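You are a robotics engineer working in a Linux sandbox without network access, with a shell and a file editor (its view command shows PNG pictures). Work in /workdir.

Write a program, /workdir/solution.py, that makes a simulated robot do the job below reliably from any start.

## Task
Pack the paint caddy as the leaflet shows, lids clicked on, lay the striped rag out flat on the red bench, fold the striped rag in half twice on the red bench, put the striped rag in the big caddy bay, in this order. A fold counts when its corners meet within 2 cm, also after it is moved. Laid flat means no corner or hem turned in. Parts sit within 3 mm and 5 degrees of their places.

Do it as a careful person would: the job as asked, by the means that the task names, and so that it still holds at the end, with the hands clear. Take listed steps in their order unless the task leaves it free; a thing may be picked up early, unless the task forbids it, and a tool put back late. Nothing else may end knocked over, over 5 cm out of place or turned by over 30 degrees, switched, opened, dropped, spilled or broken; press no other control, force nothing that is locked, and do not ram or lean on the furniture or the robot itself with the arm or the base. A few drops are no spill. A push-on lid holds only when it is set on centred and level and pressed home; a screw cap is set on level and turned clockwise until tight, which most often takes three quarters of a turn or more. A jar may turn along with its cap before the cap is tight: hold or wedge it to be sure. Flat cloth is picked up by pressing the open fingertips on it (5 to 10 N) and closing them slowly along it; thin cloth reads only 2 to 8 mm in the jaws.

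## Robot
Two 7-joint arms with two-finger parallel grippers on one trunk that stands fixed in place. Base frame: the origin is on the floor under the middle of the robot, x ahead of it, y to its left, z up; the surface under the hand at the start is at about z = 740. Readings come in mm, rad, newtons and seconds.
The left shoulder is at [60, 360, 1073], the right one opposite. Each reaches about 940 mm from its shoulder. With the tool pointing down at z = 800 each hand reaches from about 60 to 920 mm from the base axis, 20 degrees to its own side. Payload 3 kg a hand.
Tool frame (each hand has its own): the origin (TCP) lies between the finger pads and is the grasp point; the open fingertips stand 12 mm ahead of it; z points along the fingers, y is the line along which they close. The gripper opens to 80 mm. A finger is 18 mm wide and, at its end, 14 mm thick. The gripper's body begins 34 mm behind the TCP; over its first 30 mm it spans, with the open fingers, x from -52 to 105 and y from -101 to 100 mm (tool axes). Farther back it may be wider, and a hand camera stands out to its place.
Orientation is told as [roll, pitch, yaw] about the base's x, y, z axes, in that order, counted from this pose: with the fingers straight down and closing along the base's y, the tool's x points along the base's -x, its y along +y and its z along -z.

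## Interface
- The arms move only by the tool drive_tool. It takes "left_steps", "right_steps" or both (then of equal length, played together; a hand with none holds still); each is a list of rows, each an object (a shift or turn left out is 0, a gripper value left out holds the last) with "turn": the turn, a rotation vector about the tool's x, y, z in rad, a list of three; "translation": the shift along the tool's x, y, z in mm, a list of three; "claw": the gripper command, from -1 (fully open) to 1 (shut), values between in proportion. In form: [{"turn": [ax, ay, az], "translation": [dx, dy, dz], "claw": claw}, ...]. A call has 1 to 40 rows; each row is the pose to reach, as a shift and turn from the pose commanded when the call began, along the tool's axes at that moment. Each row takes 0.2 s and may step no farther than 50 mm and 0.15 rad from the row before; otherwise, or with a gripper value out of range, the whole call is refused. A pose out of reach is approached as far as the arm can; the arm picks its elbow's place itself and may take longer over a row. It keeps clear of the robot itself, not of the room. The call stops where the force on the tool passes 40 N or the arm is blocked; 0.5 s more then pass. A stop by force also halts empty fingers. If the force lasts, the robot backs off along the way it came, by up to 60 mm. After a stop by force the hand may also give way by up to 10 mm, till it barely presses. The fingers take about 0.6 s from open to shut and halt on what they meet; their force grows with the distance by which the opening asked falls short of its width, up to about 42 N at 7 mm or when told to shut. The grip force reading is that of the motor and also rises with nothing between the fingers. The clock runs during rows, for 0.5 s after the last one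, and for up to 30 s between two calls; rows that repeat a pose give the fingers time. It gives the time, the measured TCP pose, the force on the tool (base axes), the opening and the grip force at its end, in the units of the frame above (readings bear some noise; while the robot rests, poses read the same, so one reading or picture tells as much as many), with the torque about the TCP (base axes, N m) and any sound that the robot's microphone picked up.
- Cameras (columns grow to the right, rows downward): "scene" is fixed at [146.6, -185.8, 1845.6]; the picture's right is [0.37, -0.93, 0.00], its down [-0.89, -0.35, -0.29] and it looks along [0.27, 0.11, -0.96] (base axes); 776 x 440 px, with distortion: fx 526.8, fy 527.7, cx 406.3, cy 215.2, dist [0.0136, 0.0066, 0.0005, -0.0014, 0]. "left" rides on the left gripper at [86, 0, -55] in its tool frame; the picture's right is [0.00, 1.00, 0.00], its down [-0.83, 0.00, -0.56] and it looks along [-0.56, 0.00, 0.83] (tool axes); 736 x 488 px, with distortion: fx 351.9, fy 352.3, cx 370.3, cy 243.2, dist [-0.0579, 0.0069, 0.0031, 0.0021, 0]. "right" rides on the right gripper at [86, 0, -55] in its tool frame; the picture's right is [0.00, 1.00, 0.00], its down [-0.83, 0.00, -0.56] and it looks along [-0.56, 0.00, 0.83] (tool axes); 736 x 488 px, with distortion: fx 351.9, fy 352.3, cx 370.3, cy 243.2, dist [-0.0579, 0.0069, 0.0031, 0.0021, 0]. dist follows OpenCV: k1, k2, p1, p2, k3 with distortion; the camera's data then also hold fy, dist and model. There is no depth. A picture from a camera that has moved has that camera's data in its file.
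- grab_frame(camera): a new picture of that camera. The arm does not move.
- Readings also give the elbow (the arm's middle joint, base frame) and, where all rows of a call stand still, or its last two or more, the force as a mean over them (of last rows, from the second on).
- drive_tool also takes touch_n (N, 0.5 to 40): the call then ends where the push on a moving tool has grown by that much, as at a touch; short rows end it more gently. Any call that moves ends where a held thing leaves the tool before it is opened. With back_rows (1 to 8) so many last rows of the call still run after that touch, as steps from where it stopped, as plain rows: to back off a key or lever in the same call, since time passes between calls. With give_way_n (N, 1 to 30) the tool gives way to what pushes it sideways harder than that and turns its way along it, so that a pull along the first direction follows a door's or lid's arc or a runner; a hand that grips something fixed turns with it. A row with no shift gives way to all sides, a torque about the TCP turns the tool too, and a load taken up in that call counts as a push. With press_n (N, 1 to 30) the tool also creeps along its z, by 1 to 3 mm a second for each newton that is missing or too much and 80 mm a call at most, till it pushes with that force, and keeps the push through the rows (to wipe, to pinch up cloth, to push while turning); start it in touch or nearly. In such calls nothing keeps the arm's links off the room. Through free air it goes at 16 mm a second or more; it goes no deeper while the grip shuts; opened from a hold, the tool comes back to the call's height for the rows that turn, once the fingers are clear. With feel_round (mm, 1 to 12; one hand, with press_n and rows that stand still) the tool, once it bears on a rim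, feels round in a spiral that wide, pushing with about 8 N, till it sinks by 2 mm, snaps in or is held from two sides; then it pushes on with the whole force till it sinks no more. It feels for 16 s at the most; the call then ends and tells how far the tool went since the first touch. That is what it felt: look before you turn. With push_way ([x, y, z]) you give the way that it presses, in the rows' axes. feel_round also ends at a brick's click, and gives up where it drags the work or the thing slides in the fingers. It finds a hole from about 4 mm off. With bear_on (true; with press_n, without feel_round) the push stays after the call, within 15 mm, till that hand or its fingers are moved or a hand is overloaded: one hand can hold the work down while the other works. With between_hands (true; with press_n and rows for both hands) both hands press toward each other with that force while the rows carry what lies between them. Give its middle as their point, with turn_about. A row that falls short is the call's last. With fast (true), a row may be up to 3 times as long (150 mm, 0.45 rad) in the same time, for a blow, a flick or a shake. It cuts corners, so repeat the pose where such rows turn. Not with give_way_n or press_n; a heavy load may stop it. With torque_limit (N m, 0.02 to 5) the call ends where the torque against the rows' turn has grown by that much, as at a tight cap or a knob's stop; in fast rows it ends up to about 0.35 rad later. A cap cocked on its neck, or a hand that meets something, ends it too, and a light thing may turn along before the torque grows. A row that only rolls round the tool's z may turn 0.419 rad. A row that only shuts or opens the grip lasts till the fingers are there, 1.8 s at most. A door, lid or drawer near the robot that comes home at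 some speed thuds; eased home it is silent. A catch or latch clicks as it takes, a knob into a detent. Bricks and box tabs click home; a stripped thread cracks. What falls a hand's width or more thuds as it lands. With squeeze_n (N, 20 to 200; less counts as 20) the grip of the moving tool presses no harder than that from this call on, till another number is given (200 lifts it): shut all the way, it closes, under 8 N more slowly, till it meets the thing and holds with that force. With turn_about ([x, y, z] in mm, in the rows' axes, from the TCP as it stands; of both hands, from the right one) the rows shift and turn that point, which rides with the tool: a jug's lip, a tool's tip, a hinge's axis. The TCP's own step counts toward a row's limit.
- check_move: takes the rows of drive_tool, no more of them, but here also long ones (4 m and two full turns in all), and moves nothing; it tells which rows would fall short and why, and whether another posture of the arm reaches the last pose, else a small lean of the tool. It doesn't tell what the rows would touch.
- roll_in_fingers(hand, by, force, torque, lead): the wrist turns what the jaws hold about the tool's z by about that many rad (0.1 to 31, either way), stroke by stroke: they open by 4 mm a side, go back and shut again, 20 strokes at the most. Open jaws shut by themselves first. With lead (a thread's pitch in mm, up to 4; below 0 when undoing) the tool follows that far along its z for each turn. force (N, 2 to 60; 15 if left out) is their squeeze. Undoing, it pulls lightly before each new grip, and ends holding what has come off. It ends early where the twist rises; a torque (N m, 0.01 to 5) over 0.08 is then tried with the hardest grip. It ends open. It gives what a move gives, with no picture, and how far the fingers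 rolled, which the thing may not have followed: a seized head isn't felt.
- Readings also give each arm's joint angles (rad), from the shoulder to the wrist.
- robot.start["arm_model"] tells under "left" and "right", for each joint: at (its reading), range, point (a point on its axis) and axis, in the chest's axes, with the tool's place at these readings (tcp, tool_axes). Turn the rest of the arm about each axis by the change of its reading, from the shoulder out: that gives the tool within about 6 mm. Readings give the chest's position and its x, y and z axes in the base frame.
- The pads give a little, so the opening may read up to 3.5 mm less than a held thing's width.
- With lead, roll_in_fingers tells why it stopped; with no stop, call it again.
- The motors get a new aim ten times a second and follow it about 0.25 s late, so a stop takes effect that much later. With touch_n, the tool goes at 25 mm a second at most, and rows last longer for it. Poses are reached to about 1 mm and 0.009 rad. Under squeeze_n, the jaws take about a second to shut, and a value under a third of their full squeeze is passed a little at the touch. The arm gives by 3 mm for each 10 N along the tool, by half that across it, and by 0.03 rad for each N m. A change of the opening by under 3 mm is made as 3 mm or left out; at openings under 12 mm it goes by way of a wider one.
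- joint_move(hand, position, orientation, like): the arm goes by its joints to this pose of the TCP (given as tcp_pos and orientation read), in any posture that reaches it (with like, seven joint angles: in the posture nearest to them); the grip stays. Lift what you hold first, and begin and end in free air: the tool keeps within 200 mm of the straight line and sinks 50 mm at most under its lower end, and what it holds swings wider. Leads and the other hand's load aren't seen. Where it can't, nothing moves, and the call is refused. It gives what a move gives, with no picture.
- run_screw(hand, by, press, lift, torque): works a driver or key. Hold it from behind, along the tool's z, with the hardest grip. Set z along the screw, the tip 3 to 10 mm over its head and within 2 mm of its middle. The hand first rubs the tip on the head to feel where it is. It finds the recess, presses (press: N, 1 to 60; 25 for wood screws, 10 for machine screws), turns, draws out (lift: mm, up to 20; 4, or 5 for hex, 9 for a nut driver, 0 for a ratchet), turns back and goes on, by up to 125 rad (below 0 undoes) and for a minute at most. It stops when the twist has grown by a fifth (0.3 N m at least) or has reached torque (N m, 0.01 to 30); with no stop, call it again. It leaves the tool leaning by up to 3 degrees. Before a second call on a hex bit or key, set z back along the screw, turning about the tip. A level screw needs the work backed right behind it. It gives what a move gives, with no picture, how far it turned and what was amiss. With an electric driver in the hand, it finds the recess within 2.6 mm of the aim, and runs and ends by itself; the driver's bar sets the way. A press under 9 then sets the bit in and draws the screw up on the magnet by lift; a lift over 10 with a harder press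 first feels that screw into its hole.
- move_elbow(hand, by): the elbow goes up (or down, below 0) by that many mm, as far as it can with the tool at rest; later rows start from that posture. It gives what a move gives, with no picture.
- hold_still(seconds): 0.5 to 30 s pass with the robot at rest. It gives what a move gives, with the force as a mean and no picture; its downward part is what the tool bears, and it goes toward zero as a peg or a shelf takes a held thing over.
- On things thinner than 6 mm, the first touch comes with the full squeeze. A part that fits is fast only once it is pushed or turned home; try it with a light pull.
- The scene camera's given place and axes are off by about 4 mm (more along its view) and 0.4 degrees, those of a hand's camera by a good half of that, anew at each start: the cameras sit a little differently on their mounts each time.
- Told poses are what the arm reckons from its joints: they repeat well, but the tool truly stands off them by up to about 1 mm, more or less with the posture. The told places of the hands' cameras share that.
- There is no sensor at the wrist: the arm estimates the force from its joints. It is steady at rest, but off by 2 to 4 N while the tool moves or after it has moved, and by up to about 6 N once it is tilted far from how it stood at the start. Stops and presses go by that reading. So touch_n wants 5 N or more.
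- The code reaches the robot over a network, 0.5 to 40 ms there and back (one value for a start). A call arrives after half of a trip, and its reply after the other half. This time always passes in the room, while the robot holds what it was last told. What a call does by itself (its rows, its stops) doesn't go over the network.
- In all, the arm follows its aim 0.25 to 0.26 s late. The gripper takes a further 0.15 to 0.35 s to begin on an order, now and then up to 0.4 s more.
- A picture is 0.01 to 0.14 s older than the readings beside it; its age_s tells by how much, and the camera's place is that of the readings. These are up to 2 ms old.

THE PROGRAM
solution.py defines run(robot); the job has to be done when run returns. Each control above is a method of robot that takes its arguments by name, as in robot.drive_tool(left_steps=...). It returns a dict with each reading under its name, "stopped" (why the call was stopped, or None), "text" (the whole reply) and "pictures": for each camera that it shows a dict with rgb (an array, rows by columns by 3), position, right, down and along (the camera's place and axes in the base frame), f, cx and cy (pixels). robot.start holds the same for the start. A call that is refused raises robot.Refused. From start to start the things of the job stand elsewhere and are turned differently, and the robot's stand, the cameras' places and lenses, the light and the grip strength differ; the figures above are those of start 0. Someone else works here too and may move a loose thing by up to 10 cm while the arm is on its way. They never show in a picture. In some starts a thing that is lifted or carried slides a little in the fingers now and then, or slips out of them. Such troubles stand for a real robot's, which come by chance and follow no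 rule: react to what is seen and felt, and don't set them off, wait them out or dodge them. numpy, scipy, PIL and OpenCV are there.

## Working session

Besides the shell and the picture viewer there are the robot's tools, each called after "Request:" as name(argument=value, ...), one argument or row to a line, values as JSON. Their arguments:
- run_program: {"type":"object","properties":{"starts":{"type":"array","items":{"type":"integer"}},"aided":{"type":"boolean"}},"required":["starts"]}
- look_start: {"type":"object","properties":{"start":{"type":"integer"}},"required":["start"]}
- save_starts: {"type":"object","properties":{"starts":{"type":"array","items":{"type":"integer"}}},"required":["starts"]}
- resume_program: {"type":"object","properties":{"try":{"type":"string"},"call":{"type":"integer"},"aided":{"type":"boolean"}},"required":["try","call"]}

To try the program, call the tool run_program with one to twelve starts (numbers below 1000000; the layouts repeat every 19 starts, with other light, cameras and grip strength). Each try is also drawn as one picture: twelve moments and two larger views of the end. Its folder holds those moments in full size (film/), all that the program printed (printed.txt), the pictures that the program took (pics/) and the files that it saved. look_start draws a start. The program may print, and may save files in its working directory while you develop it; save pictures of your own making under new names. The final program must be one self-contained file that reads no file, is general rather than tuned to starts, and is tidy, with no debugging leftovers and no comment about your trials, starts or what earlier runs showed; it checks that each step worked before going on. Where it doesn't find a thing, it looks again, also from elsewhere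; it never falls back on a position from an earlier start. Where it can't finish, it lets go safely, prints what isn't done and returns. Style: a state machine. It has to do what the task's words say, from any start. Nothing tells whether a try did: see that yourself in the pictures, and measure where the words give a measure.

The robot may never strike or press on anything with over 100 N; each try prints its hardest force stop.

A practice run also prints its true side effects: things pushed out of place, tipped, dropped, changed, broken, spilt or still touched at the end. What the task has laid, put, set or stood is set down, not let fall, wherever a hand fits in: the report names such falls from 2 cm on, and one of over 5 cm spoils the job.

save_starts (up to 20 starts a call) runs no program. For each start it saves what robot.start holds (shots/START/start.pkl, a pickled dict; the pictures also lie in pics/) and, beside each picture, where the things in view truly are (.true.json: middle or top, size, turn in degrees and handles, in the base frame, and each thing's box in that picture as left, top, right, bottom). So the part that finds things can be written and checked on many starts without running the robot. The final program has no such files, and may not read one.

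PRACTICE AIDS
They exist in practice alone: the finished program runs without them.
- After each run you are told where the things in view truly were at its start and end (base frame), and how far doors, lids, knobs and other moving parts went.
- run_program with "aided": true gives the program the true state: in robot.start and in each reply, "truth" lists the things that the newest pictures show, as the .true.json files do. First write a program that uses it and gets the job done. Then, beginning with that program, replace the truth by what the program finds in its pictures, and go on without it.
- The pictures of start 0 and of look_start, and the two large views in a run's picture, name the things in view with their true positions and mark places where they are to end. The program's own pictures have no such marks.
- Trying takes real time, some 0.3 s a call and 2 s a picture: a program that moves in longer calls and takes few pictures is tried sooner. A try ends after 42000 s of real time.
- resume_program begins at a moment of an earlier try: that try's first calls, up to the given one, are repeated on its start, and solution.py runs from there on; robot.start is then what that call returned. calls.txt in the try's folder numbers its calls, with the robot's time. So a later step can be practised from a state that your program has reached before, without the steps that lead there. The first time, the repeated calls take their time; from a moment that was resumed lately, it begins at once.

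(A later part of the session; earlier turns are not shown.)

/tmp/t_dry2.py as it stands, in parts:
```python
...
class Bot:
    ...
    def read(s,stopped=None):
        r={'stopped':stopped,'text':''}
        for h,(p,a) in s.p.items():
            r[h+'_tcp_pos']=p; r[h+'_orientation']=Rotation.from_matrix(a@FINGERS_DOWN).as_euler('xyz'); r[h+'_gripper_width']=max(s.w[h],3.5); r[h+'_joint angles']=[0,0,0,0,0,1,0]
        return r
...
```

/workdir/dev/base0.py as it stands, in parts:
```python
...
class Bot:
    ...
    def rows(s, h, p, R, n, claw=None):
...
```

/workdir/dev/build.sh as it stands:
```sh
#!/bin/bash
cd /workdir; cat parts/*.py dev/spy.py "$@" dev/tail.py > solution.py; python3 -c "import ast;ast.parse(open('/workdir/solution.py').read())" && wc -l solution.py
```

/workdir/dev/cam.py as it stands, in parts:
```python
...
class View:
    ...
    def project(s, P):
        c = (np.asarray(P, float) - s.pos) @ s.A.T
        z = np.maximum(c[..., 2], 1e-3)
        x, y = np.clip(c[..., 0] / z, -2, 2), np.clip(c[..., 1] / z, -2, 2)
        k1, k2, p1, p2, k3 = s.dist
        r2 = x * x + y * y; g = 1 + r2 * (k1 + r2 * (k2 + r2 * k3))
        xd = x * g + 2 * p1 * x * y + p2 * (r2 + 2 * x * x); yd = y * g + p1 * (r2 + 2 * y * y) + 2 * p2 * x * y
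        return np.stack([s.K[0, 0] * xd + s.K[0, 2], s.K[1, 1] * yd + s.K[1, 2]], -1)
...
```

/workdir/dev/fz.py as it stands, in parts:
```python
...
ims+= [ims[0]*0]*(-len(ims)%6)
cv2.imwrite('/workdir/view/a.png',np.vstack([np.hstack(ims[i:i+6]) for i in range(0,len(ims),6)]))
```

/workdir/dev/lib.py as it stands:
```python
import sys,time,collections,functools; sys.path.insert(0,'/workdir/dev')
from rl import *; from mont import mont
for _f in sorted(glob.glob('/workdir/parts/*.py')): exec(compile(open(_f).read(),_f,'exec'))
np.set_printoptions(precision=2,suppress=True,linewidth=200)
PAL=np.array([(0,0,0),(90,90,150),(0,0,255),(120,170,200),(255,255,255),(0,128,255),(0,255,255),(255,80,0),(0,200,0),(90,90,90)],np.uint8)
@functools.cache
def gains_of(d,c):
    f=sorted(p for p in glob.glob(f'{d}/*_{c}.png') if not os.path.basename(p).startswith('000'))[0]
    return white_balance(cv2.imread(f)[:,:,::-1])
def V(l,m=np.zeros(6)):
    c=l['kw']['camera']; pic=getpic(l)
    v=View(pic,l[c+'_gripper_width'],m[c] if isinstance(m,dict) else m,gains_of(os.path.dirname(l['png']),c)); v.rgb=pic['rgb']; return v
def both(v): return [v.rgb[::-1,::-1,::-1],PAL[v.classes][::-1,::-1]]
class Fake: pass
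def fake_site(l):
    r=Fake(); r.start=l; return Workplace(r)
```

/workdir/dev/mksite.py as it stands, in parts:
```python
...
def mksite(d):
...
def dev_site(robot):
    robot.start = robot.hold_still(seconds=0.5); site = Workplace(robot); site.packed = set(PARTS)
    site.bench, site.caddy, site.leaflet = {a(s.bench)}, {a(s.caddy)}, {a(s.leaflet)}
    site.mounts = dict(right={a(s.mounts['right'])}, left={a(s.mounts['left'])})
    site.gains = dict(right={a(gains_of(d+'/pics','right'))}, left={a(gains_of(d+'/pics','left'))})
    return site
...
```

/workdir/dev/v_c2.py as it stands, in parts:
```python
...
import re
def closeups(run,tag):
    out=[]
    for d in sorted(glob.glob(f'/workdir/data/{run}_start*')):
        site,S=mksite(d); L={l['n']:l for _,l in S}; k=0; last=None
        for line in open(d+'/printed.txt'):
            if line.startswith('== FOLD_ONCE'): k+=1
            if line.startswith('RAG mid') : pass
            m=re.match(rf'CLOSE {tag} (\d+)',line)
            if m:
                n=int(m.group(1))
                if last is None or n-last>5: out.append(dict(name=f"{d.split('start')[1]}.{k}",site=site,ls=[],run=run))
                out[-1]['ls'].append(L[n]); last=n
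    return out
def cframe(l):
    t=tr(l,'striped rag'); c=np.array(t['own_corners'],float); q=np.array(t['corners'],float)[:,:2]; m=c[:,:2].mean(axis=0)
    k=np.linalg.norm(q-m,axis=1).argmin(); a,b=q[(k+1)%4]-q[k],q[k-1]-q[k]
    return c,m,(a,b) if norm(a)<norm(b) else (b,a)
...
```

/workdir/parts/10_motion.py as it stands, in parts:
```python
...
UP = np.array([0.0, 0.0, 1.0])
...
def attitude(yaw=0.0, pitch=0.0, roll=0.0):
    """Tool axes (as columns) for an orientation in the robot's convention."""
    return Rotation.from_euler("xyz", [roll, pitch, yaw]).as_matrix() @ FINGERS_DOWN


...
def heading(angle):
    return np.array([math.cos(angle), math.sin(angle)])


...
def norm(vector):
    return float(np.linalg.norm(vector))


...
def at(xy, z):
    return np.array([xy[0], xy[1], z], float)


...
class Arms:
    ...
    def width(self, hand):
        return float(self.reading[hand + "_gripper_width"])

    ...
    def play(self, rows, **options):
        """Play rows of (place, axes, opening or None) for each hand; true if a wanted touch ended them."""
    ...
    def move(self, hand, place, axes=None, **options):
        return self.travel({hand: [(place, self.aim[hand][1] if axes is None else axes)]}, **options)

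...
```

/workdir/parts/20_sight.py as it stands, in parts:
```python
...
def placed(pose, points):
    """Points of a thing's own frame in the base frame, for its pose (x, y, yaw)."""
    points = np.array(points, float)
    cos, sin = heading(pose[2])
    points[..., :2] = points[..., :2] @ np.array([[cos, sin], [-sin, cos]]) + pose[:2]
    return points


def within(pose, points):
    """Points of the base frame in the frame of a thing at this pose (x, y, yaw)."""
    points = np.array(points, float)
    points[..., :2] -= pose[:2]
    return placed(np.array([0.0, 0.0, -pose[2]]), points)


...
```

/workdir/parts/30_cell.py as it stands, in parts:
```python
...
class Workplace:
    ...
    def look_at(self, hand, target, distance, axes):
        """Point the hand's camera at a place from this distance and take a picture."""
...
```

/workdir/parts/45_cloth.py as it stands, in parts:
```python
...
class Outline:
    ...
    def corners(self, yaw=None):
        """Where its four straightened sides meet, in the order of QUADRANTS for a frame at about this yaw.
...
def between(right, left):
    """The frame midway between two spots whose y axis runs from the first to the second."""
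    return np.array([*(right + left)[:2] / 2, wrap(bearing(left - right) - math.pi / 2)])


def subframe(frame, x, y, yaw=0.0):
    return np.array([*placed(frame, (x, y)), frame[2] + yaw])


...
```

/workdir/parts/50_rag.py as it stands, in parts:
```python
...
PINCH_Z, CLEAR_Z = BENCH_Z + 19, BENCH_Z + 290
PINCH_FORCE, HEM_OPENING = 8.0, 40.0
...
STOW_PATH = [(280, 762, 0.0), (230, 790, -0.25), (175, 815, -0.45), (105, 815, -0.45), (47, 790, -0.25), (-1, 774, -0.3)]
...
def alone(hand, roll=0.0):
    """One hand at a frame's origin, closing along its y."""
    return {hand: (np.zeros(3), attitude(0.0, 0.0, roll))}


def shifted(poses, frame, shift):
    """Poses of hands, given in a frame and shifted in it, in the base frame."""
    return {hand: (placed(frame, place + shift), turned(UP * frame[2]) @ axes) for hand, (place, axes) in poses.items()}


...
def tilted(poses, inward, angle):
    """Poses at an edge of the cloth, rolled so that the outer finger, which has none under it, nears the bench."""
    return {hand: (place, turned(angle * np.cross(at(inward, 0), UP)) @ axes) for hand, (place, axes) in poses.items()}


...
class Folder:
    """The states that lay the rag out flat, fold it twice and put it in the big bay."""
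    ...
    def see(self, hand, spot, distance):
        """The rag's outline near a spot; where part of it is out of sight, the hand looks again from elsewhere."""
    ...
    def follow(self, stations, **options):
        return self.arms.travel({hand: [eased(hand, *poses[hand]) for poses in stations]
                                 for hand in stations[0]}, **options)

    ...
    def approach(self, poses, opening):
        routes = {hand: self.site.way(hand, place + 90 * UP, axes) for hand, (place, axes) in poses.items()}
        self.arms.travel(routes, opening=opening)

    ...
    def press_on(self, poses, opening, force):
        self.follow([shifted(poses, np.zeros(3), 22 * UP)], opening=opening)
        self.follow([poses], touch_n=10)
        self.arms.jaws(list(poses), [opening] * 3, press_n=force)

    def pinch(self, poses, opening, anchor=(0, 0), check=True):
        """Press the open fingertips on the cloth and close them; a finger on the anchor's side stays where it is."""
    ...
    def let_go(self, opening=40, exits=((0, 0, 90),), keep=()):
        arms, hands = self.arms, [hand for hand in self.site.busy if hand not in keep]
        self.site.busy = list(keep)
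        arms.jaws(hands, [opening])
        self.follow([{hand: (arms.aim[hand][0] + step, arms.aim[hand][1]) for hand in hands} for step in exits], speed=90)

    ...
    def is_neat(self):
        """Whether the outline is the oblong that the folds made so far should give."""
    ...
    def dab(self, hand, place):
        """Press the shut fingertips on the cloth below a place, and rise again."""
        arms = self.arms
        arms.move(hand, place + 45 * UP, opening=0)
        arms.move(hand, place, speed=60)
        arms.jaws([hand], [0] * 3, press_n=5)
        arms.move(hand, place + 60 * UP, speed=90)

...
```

```bash
cd /workdir/dev; cat > v_bay.py <<'EOF'
from v_c2 import *
want=sys.argv[3:]; rows=[]
for C in closeups(sys.argv[1],sys.argv[2]):
    if C['name'] not in want: continue
    r=[]
    for l in C['ls']:
        v=V(l,C['site'].mounts); im=np.ascontiguousarray(v.rgb[:,:,::-1]); c=np.array(tr(l,'striped rag')['own_corners'],float)
        for p in c: cv2.circle(im,tuple(int(x) for x in np.ravel(v.project(p))),3,(0,255,255),1)
        im=cv2.resize(im,None,fx=.62,fy=.62,interpolation=cv2.INTER_AREA); cv2.putText(im,C['name'],(3,14),0,.5,(0,255,255),1); r.append(im)
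    rows.append(np.hstack(r))
if len(rows)%2: rows.append(rows[0]*0)
cv2.imwrite('/workdir/view/a.png',np.vstack([np.hstack(rows[k:k+2]) for k in range(0,len(rows),2)]))
EOF
python3 v_bay.py 042 bay 157.1 157.3 165.1 168.1 156.2 162.3
```

```text
Traceback (most recent call last):
  File "/workdir/dev/v_bay.py", line 3, in <module>
    for C in closeups(sys.argv[1],sys.argv[2]):
             ~~~~~~~~^^^^^^^^^^^^^^^^^^^^^^^^^
  File "/workdir/dev/v_c2.py", line 7, in closeups
    site,S=mksite(d); L={l['n']:l for _,l in S}; k=0; last=None
           ~~~~~~^^^
  File "/workdir/dev/mksite.py", line 11, in mksite
    t=tr(next(l for s,l in S if s.startswith('READ_RAG')),'paint caddy'); c=np.array([*t.get('centre',t.get('top'))[:2],fit['right'][1][2]])
         ~~~~^^^^^^^^^^^^^^^^^^^^^^^^^^^^^^^^^^^^^^^^^^^^
StopIteration
```

View /workdir/view/a.png

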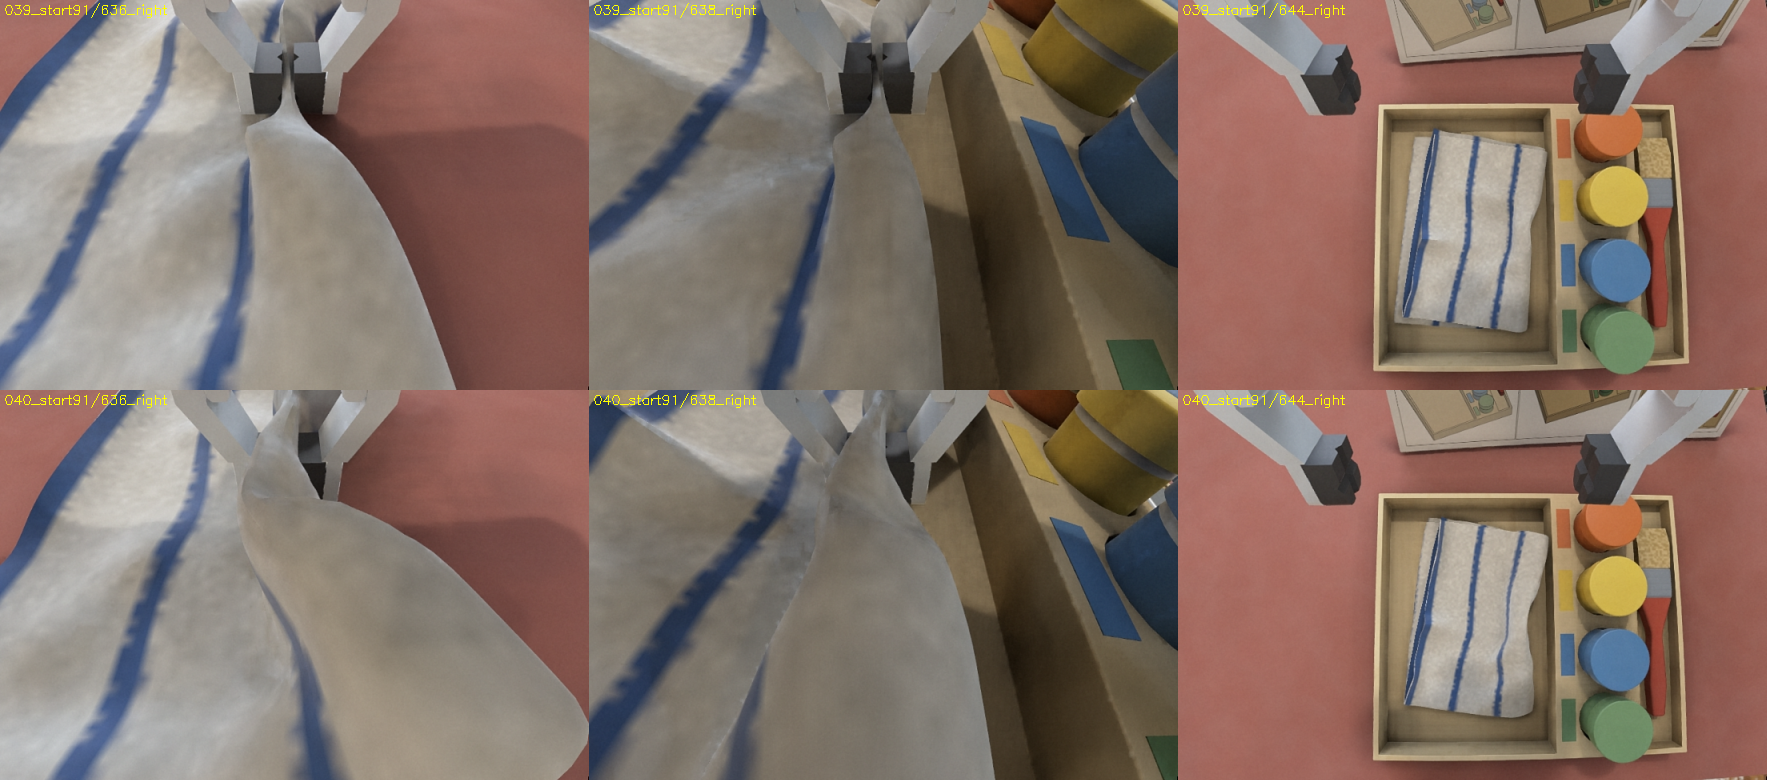

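```bash
cd /workdir/dev; python3 - <<'EOF'
s=open('v_c2.py').read()
s=s.replace("def closeups(run,tag):","def closeups(run,tag,only=None):").replace("        site,S=mksite(d);","        if f'CLOSE {tag}' not in open(d+'/printed.txt').read() or only and d.split('start')[1] not in only: continue\n        site,S=mksite(d);")
open('v_c2.py','w').write(s)
s=open('v_bay.py').read().replace("sys.argv[2]):","sys.argv[2],[w.split('.')[0] for w in want]):")
open('v_bay.py','w').write(s)
EOF
rm ../view/a.png; time python3 v_bay.py 042 bay 157.1 157.3 165.1 168.1 156.2 162.3
```

```text
real	0m7.556s
user	0m8.961s
sys	0m0.536s
```

View /workdir/view/a.png

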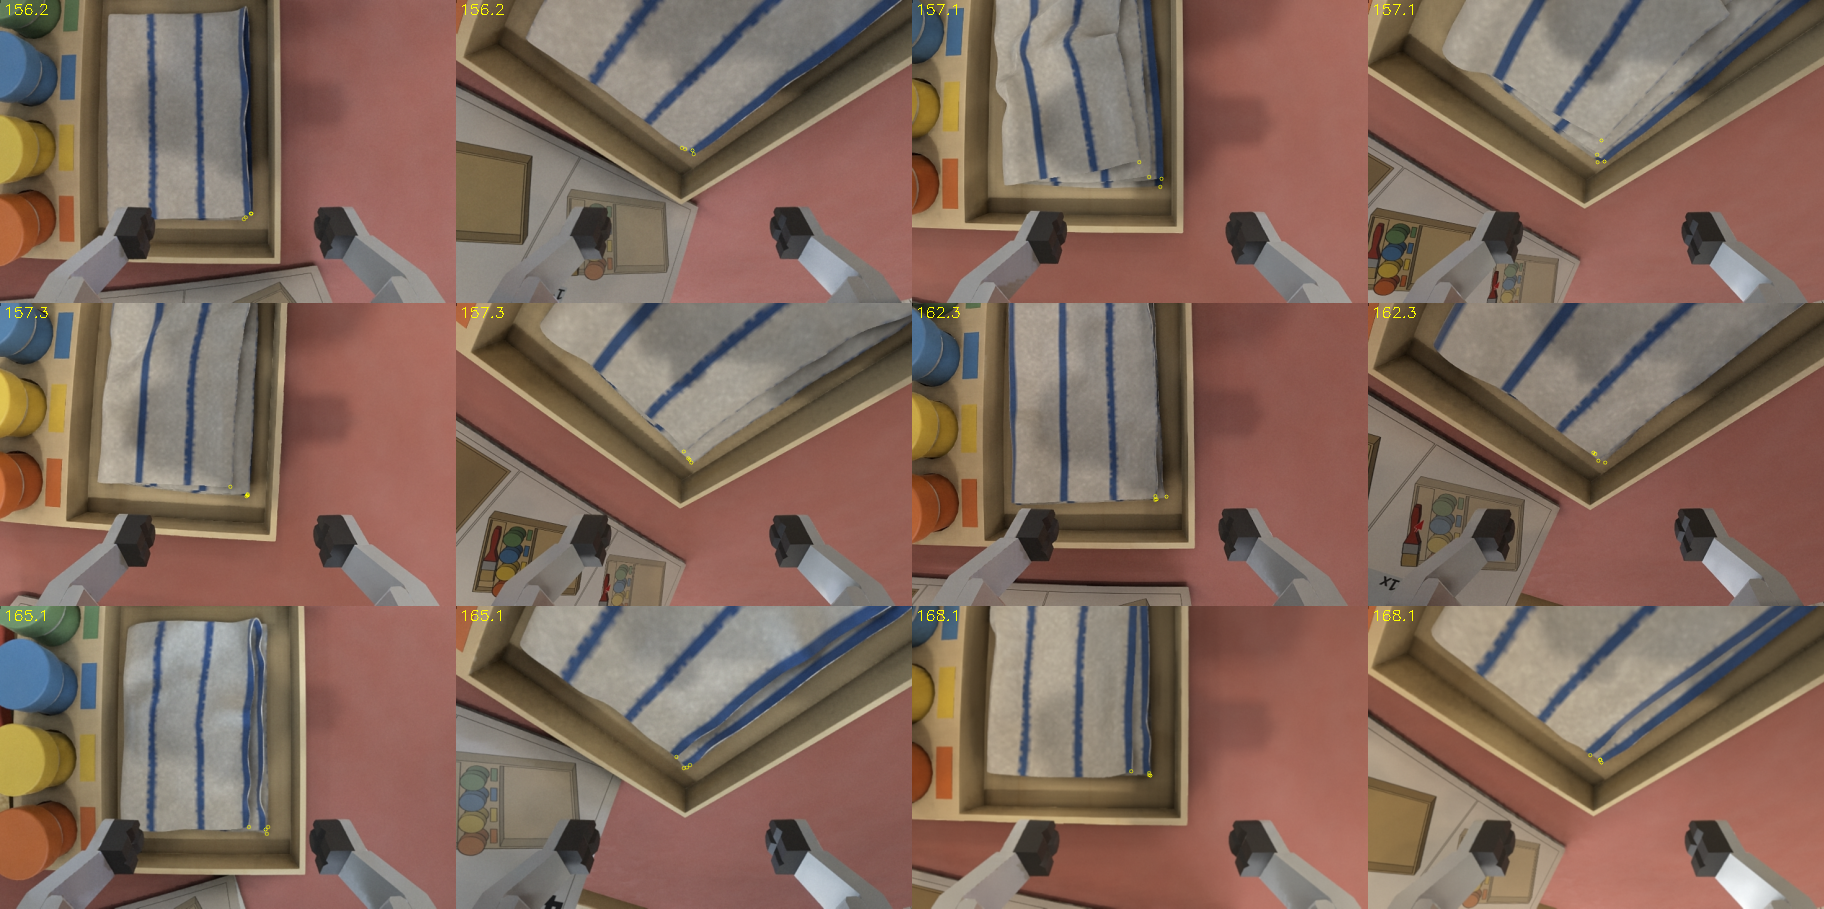

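```bash
cd /workdir; ls runs | head -5; ls runs | wc -l; for s in 157 168 165; do grep -n -m1 -A22 "^== STOW_RAG" runs/042_start$s/printed.txt | cut -c1-200 | head -26; done | head -60; head -3 runs/042_start157/calls.txt | cut -c1-200
```

```text
002_start0
003_start0
003_start19
004_start19
004_start21
142
492:== STOW_RAG  1390
493-RAG staged [[-550, -123, 1], [-540, -129, 6], [-545, -128, 4], [-544, -132, 2]] 0.26 21.0 w [79.8, 0.0] # 397
494-== TURN_RAG  1390
495-  #398 t=563.5 r=1.5 L7 [484.1, 132.6, 803.2] o[-0.005, 0.002, -0.265] F[-0.7, 0.1, 0.8] w79.8  
496-  #399 t=565.7 r=3.0 L3 [484.6, 132.7, 763.1] o[-0.007, 0.0, -0.264] F[0.9, -0.6, 2.5] w79.8 {'touch_n': 10} 
497-  #400 t=566.8 r=4.2 L3 [484.5, 132.8, 759.8] o[-0.007, 0.002, -0.264] F[1.1, -2.3, 1.0] w79.8 {'press_n': 6} 
498-  #401 t=570.3 r=22.6 L15 [569.0, 82.4, 755.4] o[-0.002, 0.0, -1.578] F[-1.4, 0.2, 5.7] w79.8 {'press_n': 6} 
499-  #402 t=572.1 r=5.6 L6 [568.4, 82.7, 824.0] o[-0.002, 0.002, -1.578] F[-0.4, -0.2, 0.2] w79.8  
500-== READ_RAG  1427
501-  #403 t=575.4 r=2.4 L14 [647.0, 81.6, 938.1] o[0.002, 0.496, 0.0] F[1.5, -0.1, 1.6] w79.8  
502-  #404 pic left
503-QUAD 2 True [[148.0, 157.0], [225.0, 223.0]] [1.0, 5.0, 4.0, 9.0] 0.997 [13.0, 21.0, 16.0, 25.0]
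504-TRUE 2 [[658, 193, 741], [650, 187, 747], [651, 195, 745], [647, 198, 742]] xy 12 3d 12 0.26 763.0
505-== STOW_RAG  1431
506-RAG staged [[-491, 88, 1], [-484, 80, 7], [-492, 81, 5], [-495, 77, 2]] 0.26 23.0 w [79.8, 0.0] # 404
507-== TURN_RAG  1431
508-  #405 t=578.5 r=2.2 L12 [567.9, 101.8, 802.0] o[0.005, 0.003, -1.347] F[-0.5, -0.3, 0.2] w79.8  
509-  #406 t=580.7 r=2.3 L3 [568.3, 101.6, 761.6] o[0.005, 0.003, -1.346] F[0.7, -0.6, 1.2] w79.8 {'touch_n': 10} 
510-  #407 t=581.8 r=4.1 L3 [568.0, 101.5, 757.7] o[0.005, 0.003, -1.346] F[-0.3, -0.5, 0.8] w79.8 {'press_n': 6} 
511-  #408 t=583.1 r=7.7 L4 [569.5, 82.6, 755.6] o[0.0, 0.003, -1.585] F[0.5, 1.8, 4.4] w79.8 {'press_n': 6} 
512-  #409 t=584.9 r=4.6 L6 [569.3, 82.8, 824.1] o[-0.002, 0.002, -1.583] F[-0.3, -0.7, 0.3] w79.8  
513-== READ_RAG  1452
514-  #410 t=588.2 r=2.3 L14 [648.0, 83.5, 938.2] o[-0.003, 0.504, 0.003] F[-0.4, 0.8, 1.4] w79.8  
507:== STOW_RAG  1457
508-RAG staged [[-614, -131, 7], [-616, -124, 1], [-618, -120, 1], [-605, -122, 13]] 0.26 21.0 w [79.7, 0.0] # 411
509-== TURN_RAG  1457
510-  #412 t=588.5 r=1.3 L6 [498.9, 104.0, 801.8] o[-0.004, 0.005, -0.145] F[0.7, 0.2, 1.0] w79.7  
511-  #413 t=590.6 r=2.5 L3 [499.5, 103.4, 761.6] o[0.0, -0.002, -0.143] F[0.4, -0.4, 1.0] w79.7 {'touch_n': 10} 
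512-  #414 t=591.7 r=4.2 L3 [499.5, 103.5, 758.3] o[0.0, -0.002, -0.143] F[0.8, -1.0, 1.4] w79.7 {'press_n': 6} 
513-  #415 t=595.5 r=24.1 L16 [566.7, -18.4, 756.3] o[-0.002, 0.004, -1.569] F[-0.6, 2.3, 5.6] w79.7 {'press_n': 6} 
514-  #416 t=597.2 r=5.5 L6 [566.7, -17.9, 824.7] o[-0.002, 0.002, -1.576] F[-0.6, 2.1, 1.6] w79.7  
515-== READ_RAG  1495
516-  #417 t=600.5 r=2.6 L14 [625.0, -5.1, 946.4] o[-0.002, 0.499, 0.0] F[0.4, 2.4, -1.1] w79.7 R14 [559.1, -425.8, 1067.7] o[0.454, 0.351, 0.0] F[-0.7, -0.4, 2.2] w0.0  
517-  #418 pic left
518-QUAD 2 True [[154.0, 160.0], [225.0, 217.0]] [2.0, 3.0, 3.0, 4.0] 0.999 [13.0, 13.0, 18.0, 18.0]
519-TRUE 2 [[669, 68, 747], [672, 62, 741], [676, 59, 741], [663, 57, 753]] xy 13 3d 18 0.27 761.0
520-== STOW_RAG  1498
521-RAG staged [[-466, 102, 7], [-460, 105, 1], [-457, 109, 1], [-455, 96, 13]] 0.27 21.0 w [79.7, 0.0] # 418
522-  #419 t=605.4 r=3.5 L17 [403.1, 680.9, 996.2] o[0.0, 0.002, 0.497] F[0.0, 0.7, 1.5] w79.7 R17 [631.3, -329.1, 982.9] o[0.007, 0.503, -0.007] F[-1.0, 0.1, 1.2] w80.0  
523-  #420 pic right
524-  #421 t=607.6 r=1.7 R8 [573.9, -90.3, 849.1] o[0.0, 0.002, 0.031] F[0.3, 0.2, 1.0] w32.5  
525-  #422 t=608.8 r=0.9 R3 [573.7, -90.3, 781.9] o[0.106, -0.002, 0.032] F[0.5, 0.7, 0.5] w32.5  
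526-  #423 t=610.2 r=4.7 R2 [573.5, -90.7, 760.0] o[0.106, -0.002, 0.032] F[-0.4, -0.1, 1.0] w32.5 {'touch_n': 10} 
527-  #424 t=611.3 r=5.9 R3 [572.9, -90.1, 755.4] o[0.105, 0.0, 0.032] F[-1.7, 0.4, 4.7] w32.2 {'press_n': 8.0} 
528-  #425 t=614.4 r=19.2 R12 [573.8, -77.4, 754.7] o[0.113, 0.0, 0.039] F[0.3, -2.2, 5.9] w0.0 {'press_n': 8.0} 
529-  #426 pic left
1071:== STOW_RAG  4218
1072-RAG staged [[-517, -147, 7], [-517, -145, 4], [-526, -136, 3], [-514, -143, 16]] 0.26 24.0 w [79.9, 0.0] # 882
1073-== TURN_RAG  4218
1074-  #883 t=1481.6 r=1.1 L6 [479.3, 207.9, 802.5] o[-0.002, 0.0, -0.122] F[2.0, -1.3, -1.1] w79.9  ['stops so far: 2, the hardest at 58 N']
1075-  #884 t=1483.7 r=1.8 L3 [479.7, 207.7, 761.5] o[-0.004, 0.0, -0.12] F[3.0, 1.4, 1.2] w79.9 {'touch_n': 10} ['stops so far: 2, the hardest at 58 N']
1076-  #885 t=1484.9 r=2.7 L3 [479.3, 207.9, 756.5] o[-0.004, 0.0, -0.122] F[1.3, 0.7, 0.9] w79.9 {'press_n': 6} ['stops so far: 2, the hardest at 58 N']
1077-  #886 t=1488.8 r=17.8 L17 [567.2, 180.0, 755.6] o[0.001, 0.0, -1.569] F[-0.7, 1.3, 9.2] w79.9 {'press_n': 6} ['stops so far: 2, the hardest at 58 N']
1078-  #887 t=1490.5 r=4.2 L6 [566.9, 179.9, 822.0] o[0.0, 0.0, -1.567] F[1.3, 0.9, -2.3] w79.9  ['stops so far: 2, the hardest at 58 N']
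1079-== READ_RAG  4246
1080-  #888 t=1493.9 r=2.1 L14 [645.3, 179.3, 935.4] o[0.007, 0.503, 0.0] F[1.7, 0.8, -2.3] w79.9  ['stops so far: 2, the hardest at 58 N']
1081-  #889 pic left
1082-QUAD 2 True [[151.0, 155.0], [224.0, 225.0]] [1.0, 4.0, 2.0, 9.0] 0.998 [10.0, 16.0, 13.0, 27.0]
1083-TRUE 2 [[669, 254, 747], [669, 252, 744], [679, 245, 743], [666, 250, 756]] xy 14 3d 19 0.27 764.0
1084-== STOW_RAG  4249
1 2.3 s drive_tool
2 2.3 s grab_frame
3 2.4 s grab_frame
```

```bash
cd /workdir; grep -E "^(==|QUAD|Setback)" runs/042_start157/printed.txt | head -60 | cut -c1-150; sed -n 60,140p parts/20_sight.py | grep -n "CADDY_TOP\|BAY" ; grep -n "^CADDY_\|^BAY_" parts/20_sight.py
```

```text
== SURVEY None 0
== CHOOSE None 51
== PICK ('pot', 'green') 51
== SET_DOWN ('pot', 'green') 60
== PICK ('pot', 'green') 71
== SEAT_POT ('pot', 'green') 79
== CHOOSE ('pot', 'green') 90
== PICK ('pot', 'orange') 90
== SET_DOWN ('pot', 'orange') 98
== PICK ('pot', 'orange') 109
== SEAT_POT ('pot', 'orange') 117
Setback in SEAT_POT: the move was stopped (stopped in row 6 (right hand): the held thing left the tool; the commanded pose is now the measured one)
== RECOVER ('pot', 'orange') 119
== SURVEY ('pot', 'orange') 120
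== CHOOSE ('pot', 'orange') 130
== SEARCH ('pot', 'orange') 130
== PICK ('pot', 'orange') 151
== SEAT_POT ('pot', 'orange') 159
== CHOOSE ('pot', 'orange') 170
== PICK ('pot', 'blue') 170
== SET_DOWN ('pot', 'blue') 177
== PICK ('pot', 'blue') 190
== SEAT_POT ('pot', 'blue') 198
== CHOOSE ('pot', 'blue') 212
== PICK ('pot', 'yellow') 212
== SET_DOWN ('pot', 'yellow') 219
== PICK ('pot', 'yellow') 232
== SEAT_POT ('pot', 'yellow') 240
== CHOOSE ('pot', 'yellow') 252
== PICK ('lid', 'blue') 252
== FIT_LID ('lid', 'blue') 259
== CHOOSE ('lid', 'blue') 271
== PICK ('lid', 'orange') 271
== FIT_LID ('lid', 'orange') 279
== CHOOSE ('lid', 'orange') 297
== PICK ('lid', 'green') 297
== FIT_LID ('lid', 'green') 305
== CHOOSE ('lid', 'green') 320
== PICK ('lid', 'yellow') 320
== SET_DOWN ('lid', 'yellow') 327
== PICK ('lid', 'yellow') 339
== FIT_LID ('lid', 'yellow') 346
== CHOOSE ('lid', 'yellow') 362
== PICK ('brush', None) 362
== LAY_BRUSH ('brush', None) 372
== TRIM_BRUSH ('brush', None) 386
== CHOOSE ('brush', None) 397
== CHECK_CADDY ('brush', None) 397
== READ_RAG  399
QUAD 0 False [[246.0, 281.0], [164.0, 84.0]] [12.0, 13.0, 11.0, 20.0] 0.912 [41.0, 33.0, 13.0, 17.0]
== HANG_RAG  406
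== SPAN_RAG  562
== READ_RAG  782
QUAD 0 False [[413.0, 435.0], [33.0, 127.0]] [20.0, 32.0, 63.0, 2.0] 1.712 [40.0, 16.0, 27.0, 24.0]
== SPREAD_RAG  825
== READ_RAG  959
QUAD 0 False [[427.0, 434.0], [293.0, 291.0]] [9.0, 5.0, 5.0, 6.0] 0.996 [24.0, 18.0, 18.0, 17.0]
== SMOOTH_RAG  965
== READ_RAG  1025
QUAD 0 True [[428.0, 433.0], [292.0, 294.0]] [8.0, 5.0, 5.0, 1.0] 0.998 [18.0, 21.0, 16.0, 16.0]
226:CADDY_HALF = np.array([142.0, 167.0])
227:CADDY_TOP, CADDY_FLOOR, SLOT_FLOOR = BENCH_Z + 36, BENCH_Z + 6, BENCH_Z + 20
230:BAY_MIDDLE, BAY_HALF = np.array([0.0, 69.0]), np.array([136.0, 92.0])
232:CADDY_PATTERN = [(patch(x - 19, x + 19, -42, -32, 5, 2), votes([PAINTS[paint]]), 1.0)
234:CADDY_PATTERN += [(border(139, 164, 12), votes([WOOD]), 3.0), (border(147, 172, 12), NOT_WOOD, 1.5),
286:CADDY_EDGES, BRUSH_EDGES = caddy_edges(), brush_edges()
```

```bash
cd /workdir; sed -n 526,545p runs/042_start168/printed.txt | cut -c1-170; sed -n 416,424p runs/042_start168/calls.txt; grep -E "^(RAG staged|Setback|== (STOW|TURN))" runs/042_start157/printed.txt | head -12 | cut -c1-120; grep -E "^== TURN" runs/042_start157/printed.txt | wc -l; grep -E "^(QUAD 2)" runs/042_start157/printed.txt | sed -n 8,16p
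```

```text
  #423 t=610.2 r=4.7 R2 [573.5, -90.7, 760.0] o[0.106, -0.002, 0.032] F[-0.4, -0.1, 1.0] w32.5 {'touch_n': 10} 
  #424 t=611.3 r=5.9 R3 [572.9, -90.1, 755.4] o[0.105, 0.0, 0.032] F[-1.7, 0.4, 4.7] w32.2 {'press_n': 8.0} 
  #425 t=614.4 r=19.2 R12 [573.8, -77.4, 754.7] o[0.113, 0.0, 0.039] F[0.3, -2.2, 5.9] w0.0 {'press_n': 8.0} 
  #426 pic left
  #427 pic right
  #428 t=615.5 r=6.7 R3 [572.5, -77.0, 763.1] o[0.112, 0.002, 0.039] F[0.1, 0.3, -0.9] w0.0  
  #429 t=616.6 r=5.5 R2 [572.9, -77.1, 756.0] o[0.112, 0.002, 0.039] F[0.7, -0.3, 1.7] w0.0  
  #430 t=617.7 r=6.2 R1 [573.2, -76.3, 756.4] o[0.112, 0.0, 0.039] F[-0.4, 0.5, 4.2] w19.8  
  #431 t=619.0 r=4.7 R4 [573.2, -77.3, 784.9] o[0.112, 0.002, 0.039] F[0.0, 0.1, -1.2] w20.1  
  #432 t=620.1 r=0.8 R3 [572.9, -77.5, 849.3] o[0.002, 0.002, 0.037] F[0.9, 0.1, 0.7] w49.9  
  #433 t=621.3 r=0.9 R3 [573.8, -77.2, 781.5] o[0.063, 0.0, 0.037] F[-0.7, -0.5, 0.6] w49.9  
  #434 t=622.7 r=2.3 R2 [573.0, -77.8, 759.5] o[0.063, 0.0, 0.037] F[-0.3, 0.6, 1.0] w49.9 {'touch_n': 10} 
  #435 t=623.8 r=4.6 R3 [573.4, -77.9, 754.4] o[0.061, 0.0, 0.036] F[-1.3, -1.4, 4.0] w49.9 {'press_n': 8.0} 
  #436 t=627.7 r=29.1 R15 [573.2, -56.3, 754.9] o[0.057, -0.002, 0.04] F[-1.2, -1.7, 7.1] w4.7 {'press_n': 8.0} 
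  #437 pic left
  #438 pic right
  #439 t=628.9 r=9.5 R3 [572.2, -55.1, 762.7] o[0.059, 0.0, 0.042] F[0.1, -0.8, 0.7] w4.3  
  #440 pic right
RAG taken 20.0 [[-459, 103, 7], [-455, 106, 1], [-452, 109, 1], [-446, 98, 13]] 0.23 38.0 w [79.7, 4.3] # 440
  #441 t=634.8 r=50.4 R27 [563.5, -376.7, 769.3] o[-0.293, 0.003, -0.011] F[-1.8, 0.7, 0.7] w4.3  
416 597.2 s drive_tool
417 600.5 s drive_tool
418 600.5 s grab_frame
419 605.4 s drive_tool
420 605.4 s grab_frame
421 607.6 s drive_tool
422 608.8 s drive_tool
423 610.2 s drive_tool
424 611.3 s drive_tool
Setback in SEAT_POT: the move was stopped (stopped in row 6 (right hand): the held thing left the tool; the commanded po
== STOW_RAG  1390
RAG staged [[-550, -123, 1], [-540, -129, 6], [-545, -128, 4], [-544, -132, 2]] 0.26 21.0 w [79.8, 0.0] # 397
== TURN_RAG  1390
== STOW_RAG  1431
RAG staged [[-491, 88, 1], [-484, 80, 7], [-492, 81, 5], [-495, 77, 2]] 0.26 23.0 w [79.8, 0.0] # 404
== TURN_RAG  1431
== STOW_RAG  1455
RAG staged [[-454, 105, 1], [-449, 97, 7], [-457, 99, 5], [-461, 96, 2]] 0.27 23.0 w [79.8, 0.0] # 411
Setback in FOLD_ONCE: it found no way there; nothing moved
== STOW_RAG  4325
RAG staged [[-526, -140, 1], [-520, -143, 13], [-527, -150, 5], [-529, -143, 2]] 0.26 20.0 w [79.6, 0.0] # 1108
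33
QUAD 2 True [[151.0, 159.0], [222.0, 216.0]] [2.0, 4.0, 5.0, 3.0] 0.994 [14.0, 18.0, 16.0, 14.0]
QUAD 2 True [[152.0, 158.0], [223.0, 216.0]] [3.0, 2.0, 4.0, 1.0] 0.999 [14.0, 14.0, 16.0, 16.0]
QUAD 2 True [[152.0, 157.0], [223.0, 217.0]] [1.0, 2.0, 3.0, 2.0] 1.0 [13.0, 13.0, 14.0, 12.0]
QUAD 2 True [[152.0, 157.0], [223.0, 217.0]] [1.0, 2.0, 3.0, 2.0] 1.0 [13.0, 13.0, 14.0, 12.0]
QUAD 2 True [[152.0, 157.0], [223.0, 216.0]] [1.0, 2.0, 3.0, 2.0] 1.0 [14.0, 14.0, 16.0, 12.0]
QUAD 2 True [[152.0, 157.0], [223.0, 216.0]] [1.0, 2.0, 3.0, 2.0] 1.0 [13.0, 13.0, 14.0, 12.0]
QUAD 2 True [[152.0, 157.0], [223.0, 217.0]] [3.0, 2.0, 3.0, 2.0] 1.0 [16.0, 13.0, 14.0, 12.0]
QUAD 2 True [[152.0, 157.0], [223.0, 216.0]] [1.0, 2.0, 3.0, 2.0] 1.0 [13.0, 13.0, 16.0, 12.0]
QUAD 2 True [[152.0, 158.0], [223.0, 216.0]] [1.0, 2.0, 3.0, 2.0] 1.0 [13.0, 13.0, 14.0, 12.0]
```

```bash
cd /workdir; python3 dev/mksite.py /workdir/data/042_start168; cat > dev/x9.py <<'EOF'

def begin(robot):
    site = dev_site(robot); f = Folder(site); f.folds = 2; f.yaw = -math.pi / 2; f.hangs = 1
    c = np.array(robot.truth['striped rag']['centre'][:2]) if 'striped rag' in robot.truth else np.array([567., -20])
    f.spot = c
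    f.see("left", f.spot, 290); f.is_neat()
    f.crease = subframe(between(f.corners[1], f.corners[2]), 0, 0, math.pi / 2)
    f.bay = subframe(site.caddy, 0, 0, -math.pi / 2)
    R(f, 'before', None)
    return site, f, site.arms
def R(f, tag, cam='right'):
    if cam: f.site.robot.grab_frame(camera=cam)
    c = within(f.bay, np.array(f.site.robot.truth['striped rag']['own_corners'], float))
    if not hasattr(f, 'order'): f.order = ORDER
    c = c[f.order]
    print('RAG', tag, 'L1', c[0, :2].round().tolist(), 'x', (c - c[0])[1:, 0].round().tolist(), 'y', (c - c[0])[1:, 1].round().tolist(), 'z', (c[:, 2] - 740).round().tolist(),
          'd', round(np.linalg.norm(c[:, None] - c, axis=2).max()), 'top', f.site.robot.truth['striped rag']['top_z'] - 740, 'w', f.arms.width('right'), '#', f.site.robot.n)
ORDER = [2, 1, 0, 3]
def shallow(f, hold=18, opening=32, tilt=0.11, force=8, pitch=0.0, x=0.0, anchor=1.0, least=3.0):
    global PINCH_FORCE
    arms, frame = f.arms, f.crease; inward = heading(frame[2] + math.pi / 2)
    poses = shifted({'right': (np.zeros(3), attitude(0, pitch))}, frame, (x, hold - opening / 2, PINCH_Z + 3))
    f.approach(poses, opening); PINCH_FORCE = force
    f.pinch(tilted(poses, inward, tilt), opening, anchor * inward, check=False); PINCH_FORCE = 8.0
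    low = arms.aim["right"][0]
    arms.move("right", at(low, STOW_PATH[0][1] + 4), speed=60)
    R(f, f'pinch {hold} {opening} {tilt} {force} {pitch} {x} {anchor}')
    if arms.width("right") > least: return True
    arms.move("right", low + 3 * UP, speed=60)
    f.let_go(20, [30 * UP])
    return False
def put_back(f):
    f.arms.move("right", at(f.arms.aim["right"][0], PINCH_Z), speed=60); f.let_go(24, [40 * UP]); R(f, 'put back')
def carry(f, beyond=9):
    site, arms = f.site, f.arms
    start = within(site.caddy, arms.aim["right"][0])[1] - beyond
    f.follow([shifted(alone("right", roll), site.caddy, (0, y + beyond, z)) for y, z, roll in STOW_PATH if y < start - 20], speed=70)
    onward = at(heading(site.caddy[2] - math.pi / 2), 0)
    arms.move("right", arms.aim["right"][0] + 4 * onward - 9 * UP, touch_n=8)
    f.let_go(20, [3 * onward + 15 * UP, 10 * onward + 50 * UP]); R(f, 'laid')
def ridge(f, outer=12, w0=46, w1=26, force=6, x=0.0, anchor=1.0):
    arms, frame = f.arms, f.crease; inward = at(heading(frame[2] + math.pi / 2), 0)
    poses = shifted(alone('right'), frame, (x, outer + 14 + w0 / 2, PINCH_Z + 3))
    f.approach(poses, w0); f.press_on(poses, w0, force)
    place, axes = arms.aim['right']
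    gaps = [w0] * 3 + [*np.linspace(w0, w1, 4), w1, w1, w1]
    arms.play({'right': [(place + anchor * inward * (w0 - lag) / 2, poses['right'][1], gap) for gap, lag in zip(gaps, [w0, *gaps])]}, press_n=force)
    R(f, 'ridge')
    arms.move('right', arms.aim['right'][0] + 50 * UP, speed=60); R(f, 'ridge left')
def side_view(f, tag='side'):
    keep = f.site.busy
    f.site.look_at('right', at(f.crease, 745), 230, attitude(f.crease[2], -0.35)); R(f, tag, None)
EOF
cat > dev/e11.py <<'EOF'
def run(robot):
    site, f, arms = begin(robot)
    for kw in (dict(hold=20, opening=30, tilt=0.09, force=20), dict(hold=20, opening=30, tilt=0.08, pitch=0.25), dict(hold=20, opening=30, tilt=0.07, pitch=0.25, force=20)):
        if shallow(f, **kw): break
EOF
cat dev/tail.py; dev/build.sh dev/site.py.txt dev/x9.py dev/e11.py
```

```text
_run = run
def run(robot):
    spy = Spy(robot)
    try: _run(spy)
    except Exception:
        import traceback; print('CRASH', ' | '.join(l.strip()[:110] for l in traceback.format_exc().splitlines() if l.strip(' ~^'))[-700:])
    print('real', round(_tm.time() - spy.t0)); print(' ' * 3000)
2638 solution.py
```

Request:
resume_program(
  try="042_start168",
  call=418,
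  aided=true,
)

```text
start 168: the program ran to its end; ended at 618 s after 14 calls; force stops 0; side effects: none; picture: runs/043_start168/film.png
truly, at the start (base frame, mm): green sample pot middle [728.0, 128.0, 771.0], turned 36.0 degrees; blue sample pot middle [487.0, 106.0, 771.0], turned -89.0 degrees; yellow sample pot middle [514.0, 263.0, 771.0], turned -94.0 degrees; orange sample pot middle [611.0, 190.0, 771.0], turned 124.0 degrees; sash brush middle [615.0, -186.0, 748.0], turned -84.0 degrees; green pot lid middle [428.0, 211.0, 747.0], turned -63.0 degrees; blue pot lid middle [530.0, -100.0, 747.0], turned 18.0 degrees; yellow pot lid middle [624.0, 292.0, 747.0], turned 100.0 degrees; orange pot lid middle [432.0, -90.0, 747.0], turned 167.0 degrees; striped rag middle [699.0, 21.0, 758.0], its own corners [[577.0, 34.0, 741.0], [664.0, 85.0, 741.0], [828.0, 89.0, 741.0], [697.0, 5.0, 786.0]], 22% lying open; red bench top [720.0, -125.0, 740.0], turned -90.0 degrees; big caddy bay top [565.0, -331.0, 746.0], turned -90.0 degrees; paint caddy middle [565.0, -400.0, 758.0], turned -90.0 degrees
truly, at the end (base frame, mm): striped rag middle [573.0, -12.0, 744.0], its own corners [[670.0, 68.0, 747.0], [673.0, 64.0, 741.0], [677.0, 61.0, 741.0], [665.0, 56.0, 753.0]], 27% lying open; red bench top [720.0, -125.0, 740.0], turned -90.0 degrees; big caddy bay top [566.0, -329.0, 746.0], turned -90.0 degrees; paint caddy middle [565.0, -398.0, 758.0], turned -90.0 degrees; leaflet middle [885.0, -395.0, 873.0], turned -99.0 degrees
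```

```bash
cd /workdir; grep -vE "pic (left|right)" runs/043_start168/printed.txt | cut -c1-200 | head -30
```

```text
  #1 t=601.5 r=0.6 L0 [625.0, -5.0, 946.0] o[-0.004, 0.499, -0.003] F[0.6, 2.5, -1.4] w79.7 R0 [559.1, -425.7, 1067.8] o[0.454, 0.351, 0.0] F[-0.7, -0.5, 2.1] w0.0 {'seconds': 0.5} 
  #2 t=602.2 r=0.5 L1 [630.3, 0.4, 948.4] o[-0.004, 0.499, -0.003] F[0.6, 1.7, -0.9] w79.7  
RAG before L1 [-457.0, 111.0] x [-3.0, -9.0, 2.0] y [-4.0, -7.0, -13.0] z [1.0, 1.0, 7.0, 13.0] d 18 top 21.0 w 0.0 # 3
  #4 t=604.9 r=1.6 R10 [573.1, -88.8, 850.6] o[-0.005, 0.001, 0.033] F[-0.2, -0.4, 0.5] w30.1  
  #5 t=606.0 r=0.7 R3 [574.2, -88.7, 782.3] o[0.087, 0.0, 0.035] F[-1.3, -0.5, 0.3] w30.1  
  #6 t=607.4 r=2.9 R2 [573.3, -88.8, 760.5] o[0.087, -0.002, 0.033] F[-0.6, 0.2, -0.7] w30.1 {'touch_n': 10} 
  #7 t=608.5 r=3.6 R3 [573.8, -88.9, 754.3] o[0.075, -0.002, 0.031] F[-4.6, -3.7, 17.9] w30.1 {'press_n': 20} 
  #8 t=611.8 r=10.7 R12 [576.7, -77.5, 754.7] o[0.103, -0.005, 0.037] F[0.1, -6.0, 19.6] w4.7 {'press_n': 20} 
  #9 t=613.5 r=4.0 R3 [573.7, -76.0, 757.6] o[0.098, 0.003, 0.037] F[-0.1, -0.6, 1.0] w0.0  
RAG pinch 20 30 0.09 20 0.0 0.0 1.0 L1 [-459.0, 112.0] x [-3.0, -7.0, 5.0] y [-4.0, -7.0, -12.0] z [1.0, 1.0, 7.0, 13.0] d 18 top 20.0 w 0.0 # 10
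  #11 t=614.2 r=2.2 R1 [576.6, -77.3, 757.8] o[0.098, 0.003, 0.037] F[-0.9, -0.3, 0.9] w0.0  
  #12 t=615.3 r=3.1 R1 [576.6, -77.3, 757.8] o[0.098, 0.003, 0.037] F[-0.9, -0.3, 0.9] w20.1  
  #13 t=616.6 r=2.3 R4 [576.5, -77.2, 788.1] o[0.098, 0.003, 0.037] F[0.6, -0.3, -0.9] w20.1  
  #14 t=618.0 r=0.9 R4 [575.7, -79.9, 801.2] o[0.078, 0.054, 0.038] F[-0.8, 1.0, 0.9] w30.1  ['right hand out of reach, approached as far as the arm can: row 2 (row 2: the arm would meet the other arm
CRASH Traceback (most recent call last): | File "solution.py", line 2635, in run | try: _run(spy) | File "solution.py", line 2630, in run | if shallow(f, **kw): break | File "solution.py", line 2597, 
real 35
                                                                                                                                                                                                        
```

```bash
cd /workdir; sed -i 's/^    R(f, .before., None)/    R(f, "before", None); site.find_caddy_from_above()/' dev/x9.py; cat > dev/e11.py <<'EOF'
def run(robot):
    site, f, arms = begin(robot)
    side_view(f)
    for kw in (dict(hold=20, opening=30, tilt=0.08, pitch=0.25), dict(hold=20, opening=30, tilt=0.07, pitch=0.25, force=16), dict(hold=22, opening=26, tilt=0.1, force=4)):
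        if shallow(f, **kw): return
    ridge(f); side_view(f)
    f.dab('right', at(placed(f.crease, (0, 50)), PINCH_Z + 2)); side_view(f)
    shallow(f)
EOF
dev/build.sh dev/site.py.txt dev/x9.py dev/e11.py
```

```text
2642 solution.py
```

Request:
resume_program(
  try="042_start168",
  call=418,
  aided=true,
)

```text
start 168: the program ran to its end; ended at 630 s after 24 calls; force stops 0; side effects: pc rag is still touched; picture: runs/044_start168/film.png
truly, at the start (base frame, mm): green sample pot middle [728.0, 128.0, 771.0], turned 36.0 degrees; blue sample pot middle [487.0, 106.0, 771.0], turned -89.0 degrees; yellow sample pot middle [514.0, 263.0, 771.0], turned -94.0 degrees; orange sample pot middle [611.0, 190.0, 771.0], turned 124.0 degrees; sash brush middle [615.0, -186.0, 748.0], turned -84.0 degrees; green pot lid middle [428.0, 211.0, 747.0], turned -63.0 degrees; blue pot lid middle [530.0, -100.0, 747.0], turned 18.0 degrees; yellow pot lid middle [624.0, 292.0, 747.0], turned 100.0 degrees; orange pot lid middle [432.0, -90.0, 747.0], turned 167.0 degrees; striped rag middle [699.0, 21.0, 758.0], its own corners [[577.0, 34.0, 741.0], [664.0, 85.0, 741.0], [828.0, 89.0, 741.0], [697.0, 5.0, 786.0]], 22% lying open; red bench top [720.0, -125.0, 740.0], turned -90.0 degrees; big caddy bay top [565.0, -331.0, 746.0], turned -90.0 degrees; paint caddy middle [565.0, -400.0, 758.0], turned -90.0 degrees
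truly, at the end (base frame, mm): striped rag middle [572.0, -17.0, 745.0], its own corners [[671.0, 59.0, 747.0], [674.0, 55.0, 741.0], [678.0, 52.0, 741.0], [666.0, 45.0, 753.0]], 25% lying open; big caddy bay top [566.0, -329.0, 746.0], turned -90.0 degrees; paint caddy middle [565.0, -398.0, 758.0], turned -90.0 degrees; leaflet middle [885.0, -395.0, 873.0], turned -99.0 degrees
```

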